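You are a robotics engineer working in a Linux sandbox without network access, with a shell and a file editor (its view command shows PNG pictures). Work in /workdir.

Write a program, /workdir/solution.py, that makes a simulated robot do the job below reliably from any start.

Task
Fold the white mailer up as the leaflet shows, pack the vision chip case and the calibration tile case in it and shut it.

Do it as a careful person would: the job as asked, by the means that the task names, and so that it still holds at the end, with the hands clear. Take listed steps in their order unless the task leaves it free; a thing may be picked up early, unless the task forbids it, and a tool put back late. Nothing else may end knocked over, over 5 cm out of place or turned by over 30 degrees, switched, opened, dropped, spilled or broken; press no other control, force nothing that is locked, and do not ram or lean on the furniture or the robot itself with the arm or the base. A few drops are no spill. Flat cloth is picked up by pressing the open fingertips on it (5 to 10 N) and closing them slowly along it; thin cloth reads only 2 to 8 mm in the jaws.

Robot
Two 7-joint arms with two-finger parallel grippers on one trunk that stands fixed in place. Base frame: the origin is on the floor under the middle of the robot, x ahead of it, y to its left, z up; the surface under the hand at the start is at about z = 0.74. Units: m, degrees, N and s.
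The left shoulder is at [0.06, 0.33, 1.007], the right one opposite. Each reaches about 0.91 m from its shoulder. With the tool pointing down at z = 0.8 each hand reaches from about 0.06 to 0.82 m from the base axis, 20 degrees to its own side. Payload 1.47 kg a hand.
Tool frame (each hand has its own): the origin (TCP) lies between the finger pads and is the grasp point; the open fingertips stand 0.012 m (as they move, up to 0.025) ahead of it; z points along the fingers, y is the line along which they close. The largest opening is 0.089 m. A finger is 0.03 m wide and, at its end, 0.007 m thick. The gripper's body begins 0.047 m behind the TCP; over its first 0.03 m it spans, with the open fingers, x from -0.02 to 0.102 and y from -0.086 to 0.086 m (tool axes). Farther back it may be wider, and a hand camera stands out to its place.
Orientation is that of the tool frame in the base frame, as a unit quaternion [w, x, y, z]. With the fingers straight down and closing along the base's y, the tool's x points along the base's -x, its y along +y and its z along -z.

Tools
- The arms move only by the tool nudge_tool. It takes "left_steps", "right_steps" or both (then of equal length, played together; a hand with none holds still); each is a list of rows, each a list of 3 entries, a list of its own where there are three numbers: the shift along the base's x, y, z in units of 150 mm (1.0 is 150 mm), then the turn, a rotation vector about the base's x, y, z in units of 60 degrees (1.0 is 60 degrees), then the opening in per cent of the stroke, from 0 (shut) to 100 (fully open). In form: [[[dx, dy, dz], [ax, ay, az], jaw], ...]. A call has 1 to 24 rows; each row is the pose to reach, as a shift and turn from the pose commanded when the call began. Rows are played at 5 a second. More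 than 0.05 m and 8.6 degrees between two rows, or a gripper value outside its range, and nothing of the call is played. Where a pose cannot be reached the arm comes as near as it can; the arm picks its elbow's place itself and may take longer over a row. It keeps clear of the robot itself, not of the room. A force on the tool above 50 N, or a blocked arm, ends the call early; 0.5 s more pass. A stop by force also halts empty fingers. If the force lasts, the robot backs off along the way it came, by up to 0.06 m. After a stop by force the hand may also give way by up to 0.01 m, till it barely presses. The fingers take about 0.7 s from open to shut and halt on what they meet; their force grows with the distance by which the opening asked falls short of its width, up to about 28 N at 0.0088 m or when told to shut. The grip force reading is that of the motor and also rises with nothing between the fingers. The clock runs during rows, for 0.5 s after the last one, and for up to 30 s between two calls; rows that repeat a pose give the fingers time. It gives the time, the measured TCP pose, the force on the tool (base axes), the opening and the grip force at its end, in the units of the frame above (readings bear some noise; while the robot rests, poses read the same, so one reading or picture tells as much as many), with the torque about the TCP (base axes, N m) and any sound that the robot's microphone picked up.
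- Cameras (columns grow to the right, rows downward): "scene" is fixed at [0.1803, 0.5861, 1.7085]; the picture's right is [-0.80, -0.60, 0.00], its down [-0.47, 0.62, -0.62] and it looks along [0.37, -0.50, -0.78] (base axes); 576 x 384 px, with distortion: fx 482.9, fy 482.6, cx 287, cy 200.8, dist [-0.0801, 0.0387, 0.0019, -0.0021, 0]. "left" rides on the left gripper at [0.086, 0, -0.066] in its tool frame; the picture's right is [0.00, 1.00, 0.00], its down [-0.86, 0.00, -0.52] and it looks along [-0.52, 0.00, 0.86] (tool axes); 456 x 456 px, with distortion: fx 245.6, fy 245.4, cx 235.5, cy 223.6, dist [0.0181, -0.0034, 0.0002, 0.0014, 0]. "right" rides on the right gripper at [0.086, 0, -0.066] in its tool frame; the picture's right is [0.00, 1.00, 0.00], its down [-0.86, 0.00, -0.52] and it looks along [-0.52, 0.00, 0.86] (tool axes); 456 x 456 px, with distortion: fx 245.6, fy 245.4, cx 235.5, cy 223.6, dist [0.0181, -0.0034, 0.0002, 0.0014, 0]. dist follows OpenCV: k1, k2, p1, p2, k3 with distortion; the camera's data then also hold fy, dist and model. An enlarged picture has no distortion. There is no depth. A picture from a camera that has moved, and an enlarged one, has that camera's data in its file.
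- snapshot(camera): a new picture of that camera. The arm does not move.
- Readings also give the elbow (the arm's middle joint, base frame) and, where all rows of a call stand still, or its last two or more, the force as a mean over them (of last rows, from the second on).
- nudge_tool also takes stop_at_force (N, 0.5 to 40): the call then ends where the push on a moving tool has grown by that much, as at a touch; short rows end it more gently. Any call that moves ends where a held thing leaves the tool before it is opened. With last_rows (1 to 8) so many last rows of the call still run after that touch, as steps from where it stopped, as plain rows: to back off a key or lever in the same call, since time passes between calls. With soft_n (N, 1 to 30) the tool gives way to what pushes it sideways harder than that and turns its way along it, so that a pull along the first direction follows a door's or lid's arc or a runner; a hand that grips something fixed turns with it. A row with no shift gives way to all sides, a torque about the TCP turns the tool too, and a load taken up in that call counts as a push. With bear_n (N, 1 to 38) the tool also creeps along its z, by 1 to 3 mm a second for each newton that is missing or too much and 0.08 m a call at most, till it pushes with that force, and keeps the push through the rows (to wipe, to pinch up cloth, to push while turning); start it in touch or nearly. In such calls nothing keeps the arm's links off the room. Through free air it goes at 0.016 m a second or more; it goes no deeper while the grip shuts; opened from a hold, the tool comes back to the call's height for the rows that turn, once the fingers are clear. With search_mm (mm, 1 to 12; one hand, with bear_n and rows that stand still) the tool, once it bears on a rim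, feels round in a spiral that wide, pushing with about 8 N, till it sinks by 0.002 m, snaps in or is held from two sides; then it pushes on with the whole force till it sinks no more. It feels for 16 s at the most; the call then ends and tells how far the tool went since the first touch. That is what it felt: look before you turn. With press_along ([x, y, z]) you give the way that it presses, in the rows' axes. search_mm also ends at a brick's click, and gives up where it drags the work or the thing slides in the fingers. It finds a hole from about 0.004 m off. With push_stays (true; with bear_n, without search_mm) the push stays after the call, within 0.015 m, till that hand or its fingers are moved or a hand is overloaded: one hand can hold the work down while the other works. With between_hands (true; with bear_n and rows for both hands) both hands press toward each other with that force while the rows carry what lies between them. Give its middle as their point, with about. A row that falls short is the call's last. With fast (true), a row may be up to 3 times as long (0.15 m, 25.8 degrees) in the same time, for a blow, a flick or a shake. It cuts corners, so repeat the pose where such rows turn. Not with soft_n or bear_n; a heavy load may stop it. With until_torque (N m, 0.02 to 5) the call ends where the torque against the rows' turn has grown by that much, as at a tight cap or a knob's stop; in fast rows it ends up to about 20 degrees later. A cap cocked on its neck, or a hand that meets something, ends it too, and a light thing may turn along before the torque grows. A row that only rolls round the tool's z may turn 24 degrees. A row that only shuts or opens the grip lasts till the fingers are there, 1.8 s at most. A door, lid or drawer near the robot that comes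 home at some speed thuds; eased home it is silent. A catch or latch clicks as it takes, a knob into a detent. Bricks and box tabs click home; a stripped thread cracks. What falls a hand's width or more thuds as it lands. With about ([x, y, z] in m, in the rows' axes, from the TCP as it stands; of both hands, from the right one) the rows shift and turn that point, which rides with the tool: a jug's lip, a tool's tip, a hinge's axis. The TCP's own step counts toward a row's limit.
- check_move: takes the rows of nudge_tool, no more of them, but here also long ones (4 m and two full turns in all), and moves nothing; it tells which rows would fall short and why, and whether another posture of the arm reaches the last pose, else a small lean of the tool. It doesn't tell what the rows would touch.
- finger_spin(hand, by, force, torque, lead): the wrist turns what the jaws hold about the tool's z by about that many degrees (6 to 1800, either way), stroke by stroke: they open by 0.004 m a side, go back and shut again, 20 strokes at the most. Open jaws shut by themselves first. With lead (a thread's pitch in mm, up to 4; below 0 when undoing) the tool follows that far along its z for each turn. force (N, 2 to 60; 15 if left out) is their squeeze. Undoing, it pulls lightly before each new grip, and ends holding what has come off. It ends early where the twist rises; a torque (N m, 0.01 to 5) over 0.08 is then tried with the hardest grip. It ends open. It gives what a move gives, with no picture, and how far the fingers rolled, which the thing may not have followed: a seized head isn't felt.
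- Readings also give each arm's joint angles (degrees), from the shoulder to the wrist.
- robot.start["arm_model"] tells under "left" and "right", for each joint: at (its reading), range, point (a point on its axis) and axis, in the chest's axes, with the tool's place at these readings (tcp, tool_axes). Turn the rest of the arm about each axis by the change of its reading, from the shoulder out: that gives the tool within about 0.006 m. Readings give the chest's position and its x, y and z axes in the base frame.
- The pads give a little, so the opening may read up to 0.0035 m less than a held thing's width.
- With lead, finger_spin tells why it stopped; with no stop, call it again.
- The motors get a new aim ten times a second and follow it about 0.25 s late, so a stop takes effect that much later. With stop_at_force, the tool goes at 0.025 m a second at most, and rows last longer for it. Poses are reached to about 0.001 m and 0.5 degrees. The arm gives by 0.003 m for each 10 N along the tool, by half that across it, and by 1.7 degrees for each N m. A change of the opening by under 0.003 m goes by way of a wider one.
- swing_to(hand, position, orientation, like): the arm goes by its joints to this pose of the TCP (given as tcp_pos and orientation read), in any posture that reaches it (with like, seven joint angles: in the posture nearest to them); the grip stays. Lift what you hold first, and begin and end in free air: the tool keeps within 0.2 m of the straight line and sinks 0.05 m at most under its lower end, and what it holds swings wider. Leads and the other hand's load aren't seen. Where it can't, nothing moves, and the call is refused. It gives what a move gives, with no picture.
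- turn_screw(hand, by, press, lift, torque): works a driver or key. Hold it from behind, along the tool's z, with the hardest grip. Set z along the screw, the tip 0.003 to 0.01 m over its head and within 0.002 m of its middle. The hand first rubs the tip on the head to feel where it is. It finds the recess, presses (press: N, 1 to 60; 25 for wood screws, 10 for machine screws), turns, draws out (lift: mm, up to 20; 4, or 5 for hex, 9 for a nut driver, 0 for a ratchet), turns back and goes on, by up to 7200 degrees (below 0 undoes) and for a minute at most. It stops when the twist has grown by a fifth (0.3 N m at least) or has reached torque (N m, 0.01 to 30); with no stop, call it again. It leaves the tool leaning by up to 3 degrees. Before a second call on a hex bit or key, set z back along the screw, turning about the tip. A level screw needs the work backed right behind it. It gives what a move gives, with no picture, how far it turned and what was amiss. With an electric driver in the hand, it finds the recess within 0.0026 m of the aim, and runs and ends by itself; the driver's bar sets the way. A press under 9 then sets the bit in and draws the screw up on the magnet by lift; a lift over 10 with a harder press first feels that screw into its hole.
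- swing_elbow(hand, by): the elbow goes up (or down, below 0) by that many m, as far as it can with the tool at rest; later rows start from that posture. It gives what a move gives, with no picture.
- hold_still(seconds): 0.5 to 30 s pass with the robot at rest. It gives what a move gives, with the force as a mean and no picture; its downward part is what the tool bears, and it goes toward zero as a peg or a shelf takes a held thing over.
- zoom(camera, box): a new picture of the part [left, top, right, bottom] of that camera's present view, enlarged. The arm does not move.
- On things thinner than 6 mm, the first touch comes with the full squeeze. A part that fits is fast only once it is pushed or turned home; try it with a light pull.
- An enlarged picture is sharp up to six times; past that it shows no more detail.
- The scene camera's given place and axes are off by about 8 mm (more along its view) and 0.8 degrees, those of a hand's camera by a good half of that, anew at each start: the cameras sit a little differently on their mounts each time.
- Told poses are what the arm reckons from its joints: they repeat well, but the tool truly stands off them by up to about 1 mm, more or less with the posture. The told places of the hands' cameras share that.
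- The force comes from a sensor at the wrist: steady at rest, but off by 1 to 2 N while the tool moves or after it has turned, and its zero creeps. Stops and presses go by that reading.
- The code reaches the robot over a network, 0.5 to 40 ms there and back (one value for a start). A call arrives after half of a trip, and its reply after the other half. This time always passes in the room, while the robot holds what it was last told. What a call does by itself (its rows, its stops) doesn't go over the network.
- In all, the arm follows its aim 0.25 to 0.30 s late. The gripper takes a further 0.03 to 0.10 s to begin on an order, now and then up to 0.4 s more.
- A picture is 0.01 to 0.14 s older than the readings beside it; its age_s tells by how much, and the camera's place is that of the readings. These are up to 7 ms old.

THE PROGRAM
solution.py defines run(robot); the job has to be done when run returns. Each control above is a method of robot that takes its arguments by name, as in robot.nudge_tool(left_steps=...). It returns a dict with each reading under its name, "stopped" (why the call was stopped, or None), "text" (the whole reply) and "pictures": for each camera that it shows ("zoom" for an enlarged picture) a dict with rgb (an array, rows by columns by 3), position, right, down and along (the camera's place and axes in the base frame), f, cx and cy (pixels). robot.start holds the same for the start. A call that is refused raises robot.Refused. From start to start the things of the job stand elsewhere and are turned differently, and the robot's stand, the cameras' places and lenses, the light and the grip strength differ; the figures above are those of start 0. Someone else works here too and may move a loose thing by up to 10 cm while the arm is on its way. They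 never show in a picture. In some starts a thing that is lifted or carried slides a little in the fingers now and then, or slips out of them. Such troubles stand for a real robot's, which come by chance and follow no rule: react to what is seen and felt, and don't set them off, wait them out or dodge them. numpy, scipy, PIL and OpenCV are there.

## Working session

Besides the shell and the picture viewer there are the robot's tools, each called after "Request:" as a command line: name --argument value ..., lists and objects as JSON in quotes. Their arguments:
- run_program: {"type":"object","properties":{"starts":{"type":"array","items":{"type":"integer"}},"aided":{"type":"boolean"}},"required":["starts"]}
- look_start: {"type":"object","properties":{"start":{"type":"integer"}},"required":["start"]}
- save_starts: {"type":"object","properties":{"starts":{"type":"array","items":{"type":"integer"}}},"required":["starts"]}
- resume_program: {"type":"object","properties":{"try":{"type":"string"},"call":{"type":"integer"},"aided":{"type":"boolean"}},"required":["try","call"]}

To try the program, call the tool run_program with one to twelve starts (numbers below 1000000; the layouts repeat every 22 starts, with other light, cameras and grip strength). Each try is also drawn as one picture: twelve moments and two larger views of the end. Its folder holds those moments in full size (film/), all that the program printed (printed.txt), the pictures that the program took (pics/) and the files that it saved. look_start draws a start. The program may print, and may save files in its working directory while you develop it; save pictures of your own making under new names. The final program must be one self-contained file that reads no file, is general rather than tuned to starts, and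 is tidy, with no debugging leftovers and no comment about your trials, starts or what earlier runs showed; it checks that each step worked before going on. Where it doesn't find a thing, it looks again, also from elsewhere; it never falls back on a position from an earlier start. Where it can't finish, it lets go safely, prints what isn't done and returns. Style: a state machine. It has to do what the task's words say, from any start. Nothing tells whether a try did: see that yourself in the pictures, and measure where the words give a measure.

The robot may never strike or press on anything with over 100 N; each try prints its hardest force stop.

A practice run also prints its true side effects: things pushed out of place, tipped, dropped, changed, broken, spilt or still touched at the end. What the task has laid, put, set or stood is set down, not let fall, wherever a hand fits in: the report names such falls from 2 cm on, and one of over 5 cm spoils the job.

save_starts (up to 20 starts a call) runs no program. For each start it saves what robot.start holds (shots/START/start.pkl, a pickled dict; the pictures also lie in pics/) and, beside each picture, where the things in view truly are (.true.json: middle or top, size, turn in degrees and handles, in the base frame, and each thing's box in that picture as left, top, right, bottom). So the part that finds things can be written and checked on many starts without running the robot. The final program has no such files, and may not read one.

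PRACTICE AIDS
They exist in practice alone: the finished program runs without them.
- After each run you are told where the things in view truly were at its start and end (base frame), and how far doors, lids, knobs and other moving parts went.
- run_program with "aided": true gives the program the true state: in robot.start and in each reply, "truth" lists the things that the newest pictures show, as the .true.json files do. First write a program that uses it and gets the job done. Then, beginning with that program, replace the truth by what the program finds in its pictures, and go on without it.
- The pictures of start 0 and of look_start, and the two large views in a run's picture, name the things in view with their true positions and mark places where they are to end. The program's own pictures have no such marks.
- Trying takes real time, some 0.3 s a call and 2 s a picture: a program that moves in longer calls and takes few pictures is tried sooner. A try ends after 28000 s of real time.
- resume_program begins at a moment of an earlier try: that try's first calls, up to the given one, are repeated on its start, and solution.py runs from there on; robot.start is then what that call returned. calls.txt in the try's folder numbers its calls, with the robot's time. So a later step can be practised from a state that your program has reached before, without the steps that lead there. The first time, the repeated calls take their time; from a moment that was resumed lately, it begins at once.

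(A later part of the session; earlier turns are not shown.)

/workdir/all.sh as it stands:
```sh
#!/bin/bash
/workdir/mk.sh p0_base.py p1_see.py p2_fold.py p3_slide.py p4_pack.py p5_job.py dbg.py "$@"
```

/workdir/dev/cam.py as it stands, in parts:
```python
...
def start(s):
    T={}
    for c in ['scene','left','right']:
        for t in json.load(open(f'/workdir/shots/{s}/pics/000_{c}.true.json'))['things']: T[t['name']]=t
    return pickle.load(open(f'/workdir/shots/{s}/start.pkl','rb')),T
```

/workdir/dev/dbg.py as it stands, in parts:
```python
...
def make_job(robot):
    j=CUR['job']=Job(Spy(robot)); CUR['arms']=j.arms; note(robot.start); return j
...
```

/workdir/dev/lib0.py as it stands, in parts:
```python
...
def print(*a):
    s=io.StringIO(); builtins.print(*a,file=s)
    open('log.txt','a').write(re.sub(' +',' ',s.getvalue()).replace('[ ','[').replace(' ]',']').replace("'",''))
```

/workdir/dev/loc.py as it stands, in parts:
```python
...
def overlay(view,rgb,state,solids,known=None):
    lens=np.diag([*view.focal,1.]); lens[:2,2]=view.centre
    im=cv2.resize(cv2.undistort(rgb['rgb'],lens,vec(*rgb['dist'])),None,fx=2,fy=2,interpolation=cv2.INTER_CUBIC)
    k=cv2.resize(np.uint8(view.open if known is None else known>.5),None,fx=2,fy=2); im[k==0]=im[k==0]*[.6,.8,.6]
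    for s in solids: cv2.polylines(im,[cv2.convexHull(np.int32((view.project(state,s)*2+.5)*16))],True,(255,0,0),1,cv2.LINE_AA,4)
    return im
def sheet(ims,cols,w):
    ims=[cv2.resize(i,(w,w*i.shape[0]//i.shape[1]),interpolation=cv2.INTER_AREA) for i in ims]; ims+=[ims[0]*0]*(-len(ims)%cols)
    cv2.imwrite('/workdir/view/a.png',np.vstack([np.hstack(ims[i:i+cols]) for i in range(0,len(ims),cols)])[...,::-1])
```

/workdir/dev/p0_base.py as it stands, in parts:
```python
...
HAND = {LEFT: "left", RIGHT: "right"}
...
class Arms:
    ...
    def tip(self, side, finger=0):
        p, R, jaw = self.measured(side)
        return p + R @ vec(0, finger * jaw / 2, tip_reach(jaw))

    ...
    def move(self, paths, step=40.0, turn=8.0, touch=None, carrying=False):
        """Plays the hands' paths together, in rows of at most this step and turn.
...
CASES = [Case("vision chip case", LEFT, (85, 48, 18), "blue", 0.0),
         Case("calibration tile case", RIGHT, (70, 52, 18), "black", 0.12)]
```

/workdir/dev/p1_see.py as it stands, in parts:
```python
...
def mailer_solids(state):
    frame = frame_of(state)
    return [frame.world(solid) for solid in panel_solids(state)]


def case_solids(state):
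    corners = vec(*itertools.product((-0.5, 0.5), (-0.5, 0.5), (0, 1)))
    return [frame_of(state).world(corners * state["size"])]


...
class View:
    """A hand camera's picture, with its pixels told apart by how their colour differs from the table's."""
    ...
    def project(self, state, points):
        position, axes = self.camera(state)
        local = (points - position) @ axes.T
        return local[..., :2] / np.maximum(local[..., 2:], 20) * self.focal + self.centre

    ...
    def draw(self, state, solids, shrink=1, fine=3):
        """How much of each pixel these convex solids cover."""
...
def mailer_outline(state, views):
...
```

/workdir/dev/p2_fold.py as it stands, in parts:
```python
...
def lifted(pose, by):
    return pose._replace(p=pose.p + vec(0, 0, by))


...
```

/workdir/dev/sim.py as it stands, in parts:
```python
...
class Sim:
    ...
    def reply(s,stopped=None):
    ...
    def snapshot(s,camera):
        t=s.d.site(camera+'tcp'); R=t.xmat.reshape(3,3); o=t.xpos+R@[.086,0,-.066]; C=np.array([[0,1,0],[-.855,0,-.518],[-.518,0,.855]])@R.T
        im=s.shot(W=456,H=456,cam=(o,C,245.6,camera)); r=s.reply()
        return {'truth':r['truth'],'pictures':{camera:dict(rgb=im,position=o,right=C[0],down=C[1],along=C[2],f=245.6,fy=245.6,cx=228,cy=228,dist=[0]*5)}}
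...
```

```bash
cd /workdir && grep -n "" runs/033_start15/calls.txt | sed -n 36,52p | cut -c1-260; ls runs/033_start15/film; grep -vE "^ j " runs/033_start15/log.txt | sed -n 30,200p | cut -c1-190
```

```text
36:36 79.4 s snapshot
37:37 80.6 s nudge_tool
38:38 80.6 s snapshot
39:39 85.9 s nudge_tool
40:40 87.2 s nudge_tool
41:41 88.4 s nudge_tool
42:42 88.4 s snapshot
43:43 90.5 s nudge_tool
44:44 92.6 s nudge_tool
45:45 94.0 s nudge_tool
46:46 95.8 s nudge_tool
47:47 100.3 s nudge_tool
48:48 100.3 s snapshot
49:49 105.8 s nudge_tool
50:50 107.0 s nudge_tool
51:51 108.8 s nudge_tool
52:52 111.3 s nudge_tool
00_0s.png
01_28s.png
02_58s.png
03_93s.png
04_123s.png
05_157s.png
06_199s.png
07_252s.png
08_319s.png
09_422s.png
10_523s.png
11_632s.png
rest 193.6 l[-9 -27 7] F[-2.5 -1.8 26.7] r[52 104 258]w56 F[-1.4 -0.5 0.4] @395,21,-90 back=75 lid=1
 look8 205.1 [393 20.7 -89.6] err [-1 -0.3 0.4] mis0.000 back=76/74
== raise the front wall
 press [0 0 -3] [-1.3 1 5.8]
 press [-0.4 0.3 -6] [-3.5 2.8 13.4]
 press [-1.4 1.1 -9] [-5.7 1 20.2]
 press [-3.1 1.4 -11.3] [-3.7 1.9 22.8]
hold 219.4 l[-36 11 7] F[-1.5 -3.7 23.1] r[66 -116 41]w34 F[0.7 -0.9 0.1] @395,21,-90 
edge 221.2 l[-36 11 7] F[-1.3 -3.6 23.2] r[66 -100 -2]w34 F[0.8 -0.9 0.3] @395,21,-90 
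60 223.2 l[-36 10 7] F[0.7 1.2 20.3] r[60 -82 49]w35 F[1.7 -5.4 -0.7] @400,19,-87 back=72 front=47
162 230.7 l[-36 10 8] F[1.3 2.5 19] r[61 -14 29]w36 F[1.1 -10.2 10] @401,19,-87 front=144 lfe=-18 rfe=-18
rest 239.4 l[-37 9 7] F[0.7 2.3 19.2] r[61 -65 96]w34 F[0.8 -0.8 -0.2] @402,19,-87 front=86 lfe=-9 rfe=-9
 look9 248.6 [399.3 19.5 -86.3] err [-1.7 -0.5 0.7] mis0.001 back=73/72 front=90/85
pinch 258.3 l[-214 -7 130] F[0.4 0.2 0.2] r[38 -58 32]w3 F[-0.1 0 -0.1] @397,20,-86 front=90
hold 261.2 l[-215 -10 130] F[0.4 0.2 0.1] r[38 -58 31]w3 F[1.3 -2.3 8.8] @490,21,-90 back=70
 look10 267.8 [488.4 20.9 -89.9] err [-1.6 -0.1 0.1] mis0.001 back=72/70 front=90/86
== fold the left ears in
pinch 277.4 l[-215 -9 130] F[0.3 0.3 -0.1] r[38 -58 32]w3 F[0.1 -0 -0.2] @487,21,-90 
hold 278.3 l[-213 -10 130] F[0.1 0.1 0.1] r[39 -58 32]w3 F[0.5 -1.8 9.6] @490,22,-90 
ear30 281.8 l[-143 -51 18] F[0.1 -1.2 -0.4] r[37 -58 31]w3 F[-0.8 -0.4 8.5] @491,21,-90 lfe=24
ear 284.2 l[-70 -33 23] F[-0.1 0.8 0.2] r[38 -58 31]w3 F[0.1 -1.1 9.6] @491,21,-90 lfe=160
rest 290.2 l[-213 -11 130] F[0.3 -0 0] r[39 -58 31]w3 F[0.2 -0.9 9] @491,22,-90 lfe=91
ear30 293.2 l[-141 56 18] F[0.5 1.9 0.1] r[38 -58 31]w3 F[0.4 -1.5 7.8] @490,22,-89 back=80 lbe=29
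ear 295.5 l[-69 34 23] F[0 0.2 0] r[38 -58 31]w3 F[-0.4 -0.5 7.2] @491,21,-90 back=69 lbe=148
rest 302.2 l[-213 -11 130] F[0.3 0.2 0.1] r[38 -58 30]w3 F[-0.3 -0.6 7.5] @491,21,-90 lbe=83
 look11 309.5 [488.3 20.5 -89.7] err [-1.7 0.5 0.3] mis0.003 back=69/68 front=90/86 lfe=86/91 lbe=92/83
== fold the right ears in
pinch 319.0 l[-38 -59 31]w3 F[-0.1 -0.1 0.1] r[214 -9 130] F[-0.3 0.1 -0.5] @488,20,-90 
hold 320.0 l[-38 -59 31]w3 F[-2 -2.1 9.3] r[214 -12 130] F[-0.3 0.2 -0.3] @491,20,-90 
ear30 323.3 l[-39 -58 31]w3 F[0.2 -1.2 9.5] r[143 -55 19] F[-0.5 0 -0.3] @492,20,-89 rfe=21
ear 325.7 l[-38 -59 31]w3 F[-0.6 -1.4 9.3] r[71 -34 23] F[0.3 1 0.2] @492,20,-90 rfe=162
rest 331.7 l[-38 -59 30]w3 F[0.2 -0.6 8.2] r[215 -12 131] F[-0.7 0.4 0.1] @492,20,-90 rfe=92
ear30 334.9 l[-38 -59 30]w3 F[-0.7 -1.2 8.2] r[144 51 19] F[0.5 1.5 -1.1] @491,20,-90 back=79 rbe=33
ear 337.3 l[-38 -59 30]w3 F[-0.1 -0.2 7.9] r[71 31 23] F[-0.2 1.1 -1.3] @492,20,-90 back=71 rbe=144
rest 343.2 l[-38 -59 30]w3 F[-0.3 -0.1 7.2] r[215 -13 130] F[-0.4 0.2 -0.1] @492,20,-90 back=69 rbe=82
 look12 349.8 [487.9 20.5 -89.8] err [-1.1 0.5 0.2] mis0.002 back=70/69 front=90/86 rfe=86/92 rbe=89/82
== raise the right side wall
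pinch 360.0 l[-38 -58 32]w3 F[-0 -0.3 0] r[214 -8 130] F[-0.3 0 -0.2] @487,20,-90 
hold 360.9 l[-38 -59 31]w3 F[-1 -2.5 9.7] r[214 -11 130] F[-0.2 0.3 -0.3] @491,19,-90 
tipped 363.3 l[-39 -46 74]w3 F[-0 -0.2 0] r[257 -39 13] F[-0.3 1 -0.5] @497,19,-90 tilt22 back=67 front=86
under 364.1 l[-38 -46 74]w3 F[-0.5 0.4 0.2] r[222 -40 13] F[0.1 0.4 -1] @498,20,-90 tilt22 ro=3 rt=2
down 366.0 l[-38 -59 31]w3 F[-1.1 -2.3 10.1] r[221 -33 13] F[0.2 1.1 -0.5] @490,19,-90 front=90 ri=6 ro=13 rt=7
up 368.4 l[-38 -58 31]w3 F[-0.4 -1.6 9.2] r[113 -21 105] F[0.1 0.8 -0.9] @490,19,-90 rbe=88 ro=87
rest 374.7 l[-39 -58 31]w3 F[0.2 -1.3 8.7] r[213 -10 131] F[-0.2 0.5 -0.3] @490,18,-90 rbe=82 ri=1 ro=46 rt=1
 look13 381.3 [488.4 19.1 -90.2] err [-1.6 0.1 -0.2] mis0.002 back=68/67 ro=47/46
== roll the right inner wall in
pinch 393.3 l[-76 90 74]w3 F[0.1 0.2 0] r[210 -7 130] F[-0.3 0.1 -0.2] @487,15,-90 front=86?
hold 395.5 l[-76 60 80]w3 F[-2.3 -0.1 6.9] r[210 -5 131] F[-0.1 -0.1 -0.1] @485,15,-90 back=89 lid=4
90 402.0 l[-77 59 80]w3 F[-0.8 0.1 8.1] r[118 -2 104] F[1.5 1.8 -3.4] @484,15,-91 rbe=89 ri=4 ro=87 rt=4
flat 404.4 l[-76 59 80]w3 F[-0.9 -0.1 9.3] r[46 -3 64] F[0.4 2.1 -1.9] @484,16,-91 ri=11 ro=90 rt=82
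open 406.9 l[-77 59 80]w3 F[-0.6 0.1 7.6] r[88 -2 47]w80 F[-0.3 0.8 -0.7] @484,15,-91 ri=20 ro=85 rt=90
 ! 413.5 [stopped in row 1 (right hand): the held thing left the tool; the commanded pose is now the measured one]
squeeze 418.0 l[-76 59 80]w3 F[-2.5 -0.2 8.2] r[103 -4 26]w15 F[8.4 0.7 4.9] @486,16,-90 rfe=90 ri=108 ro=90 rt=72
upright 419.5 l[-75 60 80]w3 F[-3.2 -0.8 8.9] r[101 -4 25]w9 F[6 3.2 1.4] @486,17,-90 
open 421.6 l[-76 60 80]w3 F[-2.8 -0.3 8.7] r[95 -5 76] F[0.6 2.3 -3.5] @486,16,-90 ri=100 rt=80
 ! 423.1 [heard: click, click]
 press [0 0 -3] [-0.6 -0.4 5.3]
 press [-0.2 -0.1 -6] [-1.9 -0.5 8.8]
 press [-0.7 -0.3 -9] [-3.7 -0.2 12.3]
 press [-1.8 -0.3 -12] [-1.3 -0.2 14]
 press [-2.2 -0.4 -14.9] [-3.1 -1.3 18.4]
 press [-3.1 -0.8 -16.6] [-3.2 -1.9 21.5]
home 427.0 l[-76 60 80]w3 F[-2.5 0.6 7.9] r[93 -5 62] F[2.5 -1.1 18.2] @486,16,-90 ri=86 rt=94
rest 431.8 l[-75 59 80]w3 F[-2.4 0.2 8.2] r[212 -8 129] F[-0.2 0.3 -0.1] @486,16,-90 
 look14 440.7 [487.9 15.4 -90.5] err [-0.1 0.4 0.5] mis0.004 back=91/89 ro=90/90
== raise the left side wall
pinch 450.2 l[-215 -7 130] F[0 0.4 -0.2] r[38 -58 32]w3 F[0.1 -0 -0.1] @487,16,-90 front=89 lid=0
hold 451.2 l[-214 -10 130] F[0.2 0.4 0.1] r[38 -58 31]w3 F[2.6 -1.9 9.3] @490,21,-90 
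tipped 453.6 l[-258 -40 12] F[0.4 0.6 0.2] r[38 -47 74]w3 F[0.5 0.9 -1.3] @499,20,-90 tilt18 
under 454.5 l[-222 -40 13] F[-1.1 0.3 -0.1] r[38 -46 74]w3 F[1.7 0.7 -0.9] @498,20,-90 tilt18 lo=3
down 456.5 l[-221 -32 13] F[-0.4 0.4 -0.1] r[38 -58 31]w3 F[0.9 -0.7 8.5] @490,21,-90 li=6 lo=13 lt=7
up 458.9 l[-114 -21 105] F[-0.9 0.5 0.6] r[38 -59 31]w3 F[1 -0.3 8] @491,21,-90 lbe=89 lo=86
rest 465.2 l[-214 -9 130] F[0 0.5 0] r[38 -58 30]w3 F[0.8 -1.6 9.9] @490,21,-90 li=1 lt=1
 look15 471.5 [490.3 20.7 -89.4] err [0.3 -0.3 0.6] mis0.007 back=90/89 lo=47/46
== roll the left inner wall in
pinch 481.1 l[-214 -7 130] F[-0.1 0.2 0.1] r[38 -58 32]w3 F[0.3 0.1 -0.1] @489,21,-89 lbe=85? lo=46?
hold 482.0 l[-213 -9 130] F[0 0.4 0.2] r[38 -58 31]w3 F[2.4 -2.7 10.9] @490,21,-90 
90 488.6 l[-121 -9 104] F[-1.5 0.7 0.1] r[38 -58 31]w3 F[0.4 -1.3 9.3] @491,22,-90 lbe=89 li=3 lo=86 lt=4
flat 491.0 l[-47 -9 63] F[-0.6 1.5 1.6] r[38 -58 31]w3 F[1 -1.8 10.5] @491,22,-90 li=11 lo=90 lt=82
open 493.3 l[-89 -8 46]w80 F[1.1 1.3 2.7] r[38 -58 31]w3 F[-0.2 -0.5 8] @491,22,-90 li=24 lo=83 lt=87
squeeze 503.4 l[-103 -7 26]w14 F[-3.7 -0.9 10.1] r[38 -58 30]w3 F[-0.5 -0.1 6.8] @491,21,-90 li=109 lo=90 lt=71
upright 504.9 l[-101 -8 25]w9 F[-2.3 2.7 4.7] r[38 -58 30]w3 F[0.1 -0.9 7.7] @491,21,-90 
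open 507.0 l[-98 -8 76] F[-0.7 1 -0.1] r[38 -58 30]w3 F[-0 -0.3 7] @491,21,-90 li=102 lt=77
 ! 508.5 [heard: click, click]
 press [0 0 -3] [-0.4 0.4 4.9]
 press [-0.1 0.1 -6] [-3.4 0.6 9.9]
 press [-1.1 0.3 -9] [-3.3 0.3 14.1]
 press [-2.1 0.4 -11.9] [-3.3 1.2 17.5]
 press [-3.1 0.7 -13.8] [-2.6 0.7 20.4]
home 511.6 l[-96 -8 64] F[-1.6 -1.5 20.4] r[38 -58 30]w3 F[-0.3 0.2 6.2] @491,21,-90 li=86 lt=94
rest 516.4 l[-214 -9 130] F[0 0.4 0.1] r[38 -58 30]w3 F[0.9 -1 7.1] @490,21,-90 
 look16 522.7 [493.6 21.3 -89.5] err [3.6 0.3 0.5] mis0.007 back=91/88 lo=90/90
== pack the vision chip case
 case17 blue mis0.03 [518 374.7 51.3] err [2 1.7 0.3]
grip 540.5 l[-354 28 5]w48 F[-0 -0.3 0] r[216 -10 130] F[-0.1 0.1 -0.1] @490,21,-90 
over 544.8 l[-36 7 79]w48 F[-0.6 0.1 -0.6] r[216 -10 130] F[-0.2 0 -0.2] @490,21,-90 
down 548.6 l[-35 6 6]w48 F[0.1 -0.1 0.7] r[216 -11 130] F[-0.1 -0.1 0] @491,21,-90 
off 550.4 l[-36 6 102]w55 F[-0.3 0 0] r[216 -11 130] F[-0 -0.2 -0.2] @491,21,-90 
 look18 560.3 [493.8 21.2 -89.7] err [2.8 0.2 0.3] mis0.007 back=90/88
 case19 blue mis0.03 [491.6 55.9 0.2] err [-1.4 0.9 0.2]
== pack the calibration tile case
 case20 black mis0.08 [517.3 -335.1 52.4] err [-0.7 -4.1 -0.6]
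grip 575.6 l[-215 -9 130] F[0.5 -0.2 0] r[356 26 5]w52 F[-0.3 -0.2 0.1] @491,21,-90 
over 582.3 l[-216 -9 130] F[0.5 -0.4 0] r[35 6 79]w52 F[0.4 3.6 -5.6] @491,21,-90 
down 586.1 l[-215 -9 130] F[0.7 -0.3 0.1] r[35 6 7]w52 F[-0.1 0.1 0.7] @491,21,-90 
off 588.0 l[-215 -9 130] F[0.6 -0.3 0.2] r[35 6 103]w59 F[0.1 -0 0.1] @491,21,-90 
 look21 597.9 [494.5 21.2 -89.7] err [3.5 0.2 0.3] mis0.010 back=90/88
 case22 black mis1.00
== pack the calibration tile case
TROUBLE the calibration tile case is not to be seen
 look23 628.3 [494.2 21.3 -89.7] err [3.2 0.3 0.3] mis0.008 back=90/88
 case24 black mis1.00
all 632.4 l[-309 9 319] F[0.7 -0.6 0] r[351 9 320] F[-0.3 -2.4 3.5] @491,21,-90 back=88? front=89? lbe=90 lfe=90 li=86 lo=90 lt=93 lw=0 lid=-1 rbe=90 rfe=90? ri=86? ro=90 rt=94 rw=0 tuck=0
```

View /workdir/runs/033_start15/film.png

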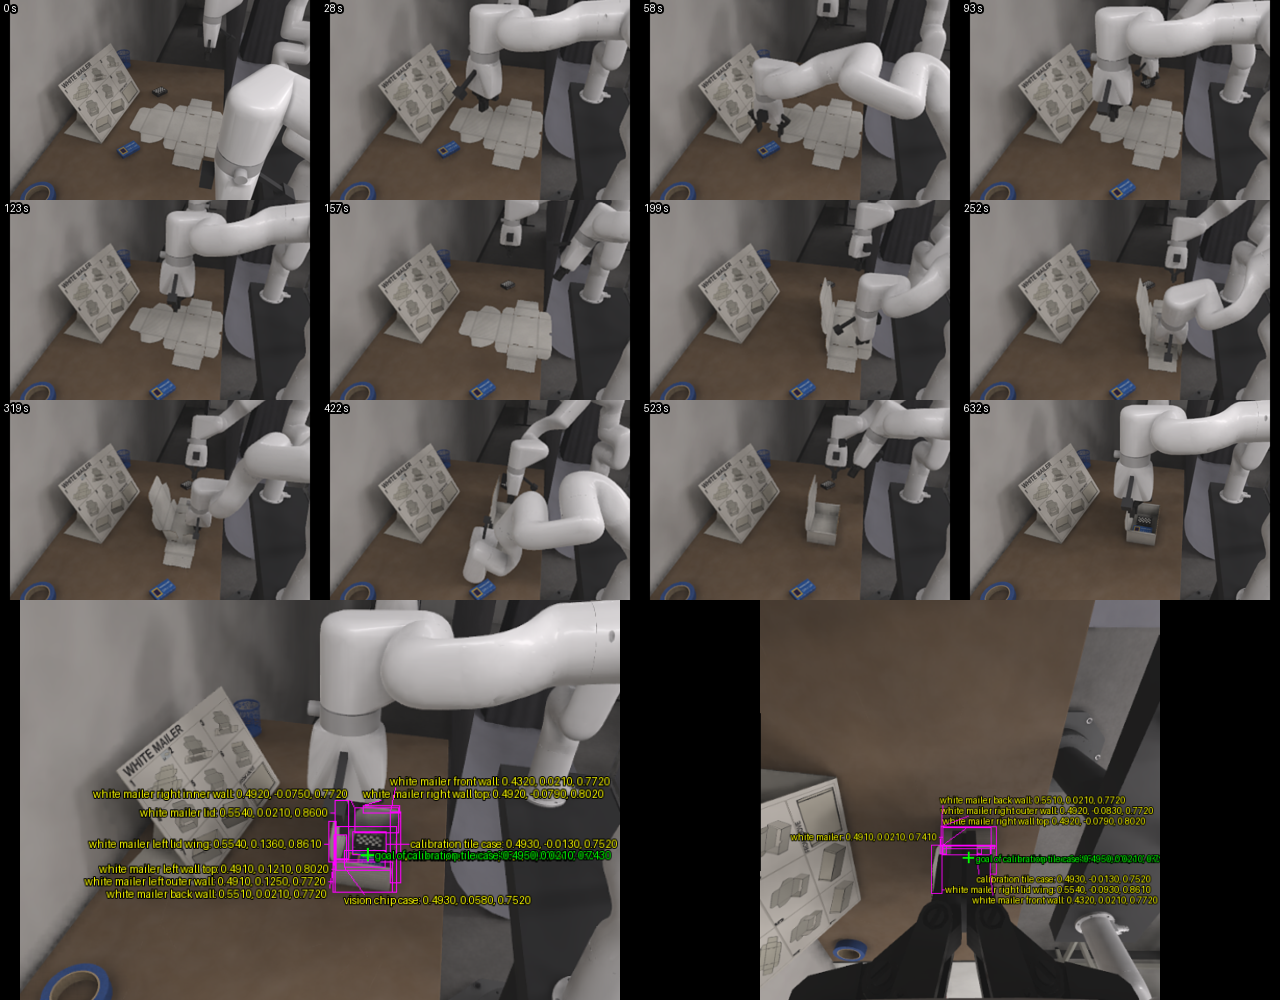

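```bash
cd /workdir && cat > dev/e14.py <<'E'
def run(robot):
    j=make_job(robot); A=j.arms
    print(robot.start['text'][:1500])
    for c in ('scene','right'): robot.snapshot(camera=c)
    for s in HAND: print(A.tip(s))
    try:
        A.move({s:[lifted(A.aim[s],-26.4)] for s in HAND},touch=12)
    except Trouble as t: print(t)
    print(A.reply['text'][:1500])
    robot.snapshot(camera='scene')
E
./all.sh e14.py; cat runs/033_start15/printed.txt | head
```

```text
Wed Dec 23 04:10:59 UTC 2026
Trouble: a move was stopped in row 1 (right hand): the force on the tool passed its limit at 50 N (the readings are from after the stop); the commanded pose is now the measured one
Trouble: the calibration tile case is not to be seen
Not done: pack the calibration tile case; fold the tuck flap; fold the left lid wing; fold the right lid wing; shut the lid.
```

Request:
resume_program --try "033_start15" --call 50 --aided true

```text
start 15: the program ran to its end; ended at 109 s after 4 calls; force stops 0; side effects: none; picture: runs/034_start15/film.png
truly, at the start (base frame, m): white mailer middle [0.44, 0.018, 0.741], turned -93.0 degrees; vision chip case middle [0.693, 0.212, 0.749], turned -129.0 degrees; white mailer inside top [0.444, 0.017, 0.743], turned -93.0 degrees; calibration tile case middle [0.658, -0.23, 0.749], turned -127.0 degrees; white mailer right inner wall middle [0.429, -0.183, 0.741], turned to 0.0 degrees (shut 90.0, open 0.0); white mailer right wall top middle [0.431, -0.15, 0.741], turned to 0.0 degrees (shut 90.0, open 0.0); white mailer right outer wall middle [0.433, -0.116, 0.741], turned to -0.0 degrees (shut 90.0, open 0.0); white mailer right front ear middle [0.345, -0.103, 0.741], turned to -0.0 degrees (shut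 90.0, open 0.0); white mailer right back ear middle [0.521, -0.113, 0.741], turned to 0.0 degrees (shut 90.0, open 0.0); white mailer right lid wing middle [0.612, -0.106, 0.741], turned to 0.0 degrees (shut 90.0, open 0.0); white mailer front wall middle [0.351, 0.023, 0.741], turned to 0.0 degrees (shut 90.0, open 0.0); white mailer back wall middle [0.53, 0.013, 0.741], turned to -0.0 degrees (shut 90.0, open 0.0); white mailer lid middle [0.617, 0.008, 0.741], turned to -0.0 degrees (shut 90.0, open 0.0); white mailer tuck flap middle [0.702, 0.003, 0.741], turned to -0.0 degrees (shut 90.0, open 0.0); white mailer left outer wall middle [0.448, 0.152, 0.741], turned to -0.0 degrees (shut 90.0, open 0.0); white mailer left front ear middle [0.359, 0.148, 0.741], turned to -0.0 degrees (shut 90.0, open 0.0)
truly, at the end (base frame, m): white mailer middle [0.44, 0.018, 0.741], turned -93.0 degrees; vision chip case middle [0.516, 0.373, 0.749], turned -129.0 degrees; white mailer inside top [0.444, 0.017, 0.743], turned -93.0 degrees; calibration tile case middle [0.518, -0.331, 0.749], turned -127.0 degrees; white mailer left back ear middle [0.535, 0.139, 0.741], turned to 0.0 degrees (shut 90.0, open 0.0); white mailer right front ear middle [0.345, -0.103, 0.741], turned to -0.0 degrees (shut 90.0, open 0.0); white mailer left wall top middle [0.449, 0.185, 0.741], turned to 0.0 degrees (shut 90.0, open 0.0); white mailer right wall top middle [0.431, -0.15, 0.741], turned to 0.0 degrees (shut 90.0, open 0.0); white mailer right inner wall middle [0.429, -0.183, 0.741], turned to 0.0 degrees (shut 90.0, open 0.0); white mailer left inner wall middle [0.451, 0.219, 0.741], turned to 0.0 degrees (shut 90.0, open 0.0); white mailer left outer wall middle [0.448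, 0.152, 0.741], turned to -0.0 degrees (shut 90.0, open 0.0); white mailer right outer wall middle [0.433, -0.116, 0.741], turned to -0.0 degrees (shut 90.0, open 0.0); white mailer left lid wing middle [0.625, 0.122, 0.741], turned to 0.0 degrees (shut 90.0, open 0.0); white mailer left front ear middle [0.359, 0.148, 0.741], turned to -0.0 degrees (shut 90.0, open 0.0); white mailer front wall middle [0.351, 0.023, 0.741], turned to 0.0 degrees (shut 90.0, open 0.0); white mailer lid middle [0.617, 0.008, 0.741], turned to -0.0 degrees (shut 90.0, open 0.0)
truly, parts that move: white mailer right inner wall turns from 90 (shut) to 0 (open) degrees: 0 at the start, 0 to 0 on the way, 0 at the end; white mailer right wall top turns from 90 (shut) to 0 (open) degrees: 0 at the start, 0 to 0 on the way, 0 at the end; white mailer right outer wall turns from 90 (shut) to 0 (open) degrees: -0 at the start, -0 to -0 on the way, -0 at the end; white mailer right front ear turns from 90 (shut) to 0 (open) degrees: -0 at the start, -0 to -0 on the way, -0 at the end; white mailer right back ear turns from 90 (shut) to 0 (open) degrees: 0 at the start, 0 to 0 on the way, 0 at the end; white mailer right lid wing turns from 90 (shut) to 0 (open) degrees: 0 at the start, 0 to 0 on the way, 0 at the end; white mailer front wall turns from 90 (shut) to 0 (open) degrees: 0 at the start, 0 to 0 on the way, 0 at the end; white mailer back wall turns from 90 (shut) to 0 (open) degrees: -0 at the start, -0 to -0 on the way, -0 at the end
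clock: 107.0
left_tcp_pos: [0.5292, 0.1929, 0.7889]
left_orientation: [0.001, -0.687, 0.727, 0.0]
left_wrist_force: [-0.4, -0.2, 0.1]
left_ft_torque: [0.02, -0.07, 0.0]
left_grip_width: 0.0
left_grip_force: 22.2
left_joint angles: [-17.5, 23.7, 34.3, 123.3, -21.3, 38.8, -61.7]
left_elbow: [0.2189, 0.3491, 1.258]
right_tcp_pos: [0.3504, -0.1607, 0.789]
right_orientation: [-0.003, 0.725, 0.689, -0.001]
right_wrist_force: [0.0, -0.4, -0.9]
right_ft_torque: [0.04, 0.02, 0.0]
right_grip_width: 0.0
right_grip_force: 21.4
right_joint angles: [17.8, -4.0, 12.7, 156.1, 2.4, 27.9, -58.7]
right_elbow: [0.0859, -0.3101, 1.3031]
left joints allow a turn about the tool's z of: [140.0, -290.0]
right joints allow a turn about the tool's z of: [230.0, -120.0]
chest position: [-0.0, 0.0001, 1.0071]
chest axes: [[1.0, 0.0, 0.0], [0.0, 1.0, 0.0], [0.0, 0.0, 1.0]]
[529.2 192.9 764.6]
[ 350.3 -160.6  764.7]
clock: 108.7
left_tcp_pos: [0.53, 0.1926, 0.7643]
left_orientation: [0.001, -0.687, 0.727, 0.0]
left_wrist_force: [-1.1, 0.3, 3.2]
left_ft_torque: [-0.03, 0.06, -0.02]
left_grip_width: 0.0
left_grip_force: 22.6
left_joint angles: [-15.6, 27.1, 31.8, 123.2, -24.4, 35.8, -59.7]
left_elbow: [0.234, 0.35, 1.248]
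right_tcp_pos: [0.351, -0.1604, 0.7648]
right_orientation: [-0.001, 0.725, 0.688, 0.0]
right_wrist_force: [-2.1, -0.7, 6.5]
right_ft_torque: [-0.06, 0.06, 0.0]
right_grip_width: 0.0
right_grip_force: 21.9
right_joint angles: [17.5, 1.3, 12.6, 156.3, -0.3, 22.5, -56.7]
right_elbow: [0.1121, -0.3019, 1.2992]
left joints allow a turn about the tool's z of: [140.0, -290.0]
right joints allow a turn about the tool's z of: [230.0, -120.0]
chest position: [-0.0002, 0.0001, 1.0071]
chest axes: [[1.0, 0.0, 0.0002], [0.0, 1.0, 0.0], [-0.0002, 0.0, 1.0]]
```

```bash
cd /workdir && cat > /tmp/v2.py <<'E'
exec(open('/workdir/dev/loc.py').read())
ims=[]
for f in ['033_start15/case22','033_start15/case05','033_start18/case07','033_start18/case04']:
    d=pickle.load(open(f'/workdir/runs/{f}.pkl','rb')); v=View(d['side'],d['pic'],d['jaw']); t=d['truth'][d['case']]
    c=[c for c in CASES if c.name==d['case']][0]
    st={**d['state'],'size':c.size,'x':t['centre'][0]*1000,'y':t['centre'][1]*1000,'yaw':t['yaw']}
    im=overlay(v,d['pic'],st,case_solids(st)); p=v.project(st,case_solids(st)[0]); m=p.mean(0); r=int(np.ptp(p,axis=0).max()*.9)
    mask=cv2.resize(np.uint8(np.dstack([v.black,v.marks,v.blue])*255),None,fx=2,fy=2)
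    cr=lambda a:cv2.getRectSubPix(a,(4*r,4*r),tuple(2*m))
    ims+=[cr(np.uint8(np.clip(im*1.5,0,255))),cr(mask)]
sheet(ims[::2]+ims[1::2],4,340)
E
python3 /tmp/v2.py
```

```text
(no output)
```

View /workdir/view/a.png

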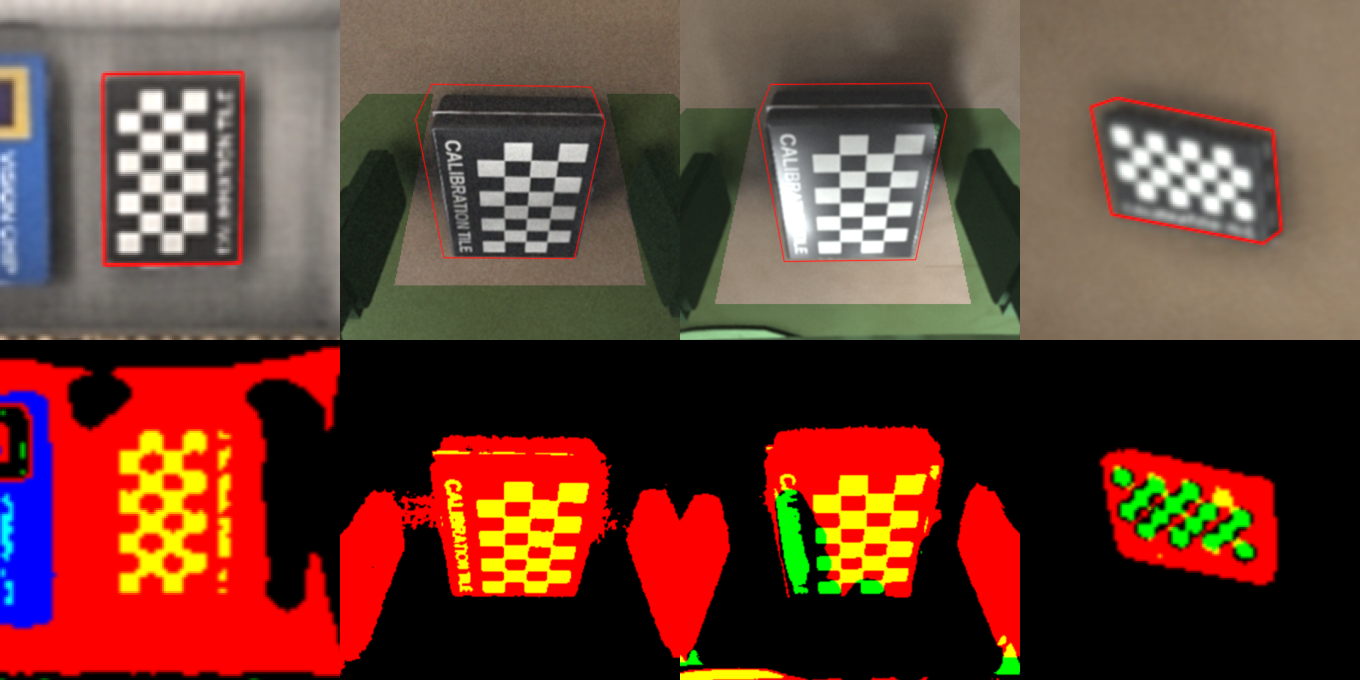

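```bash
cd /workdir && cat > /tmp/v3.py <<'E'
exec(open('/workdir/dev/loc.py').read())
import sys
def true_state(d):
    T=d['truth']; m=T['white mailer']
    return {**d['state'],**{k:v['now'] for k,v in T.items() if 'now' in v},'x':m['centre'][0]*1000,'y':m['centre'][1]*1000,'yaw':m['yaw']}
if __name__=='__main__':
  ims=[]
  for f in sys.argv[1:]:
    d=pickle.load(open(f'/workdir/runs/{f}.pkl','rb')); v=View(d['side'],d['pic'],d['jaw']); st=true_state(d)
    S=mailer_solids(st); im=overlay(v,d['pic'],st,[]); p=v.project(st,np.vstack(S)); m=(p.min(0)+p.max(0))/2; r=int(np.ptp(p,axis=0).max()*.56)
    O=mailer_outline(st,[v]); _,seen,known=O.sights[1][0]
    mask=cv2.resize(np.uint8(np.dstack([seen,v.draw(st,S),known*.5])*255),None,fx=2,fy=2)
    cr=lambda a:cv2.getRectSubPix(a,(4*r,3*r),tuple(2*m))
    ims+=[cr(np.uint8(np.clip(im*1.3,0,255))),cr(mask)]
  sheet(ims[::2]+ims[1::2],len(ims)//2,1300//(len(ims)//2))
E
python3 /tmp/v3.py 033_start15/look21 033_start18/look14
```

```text
(no output)
```

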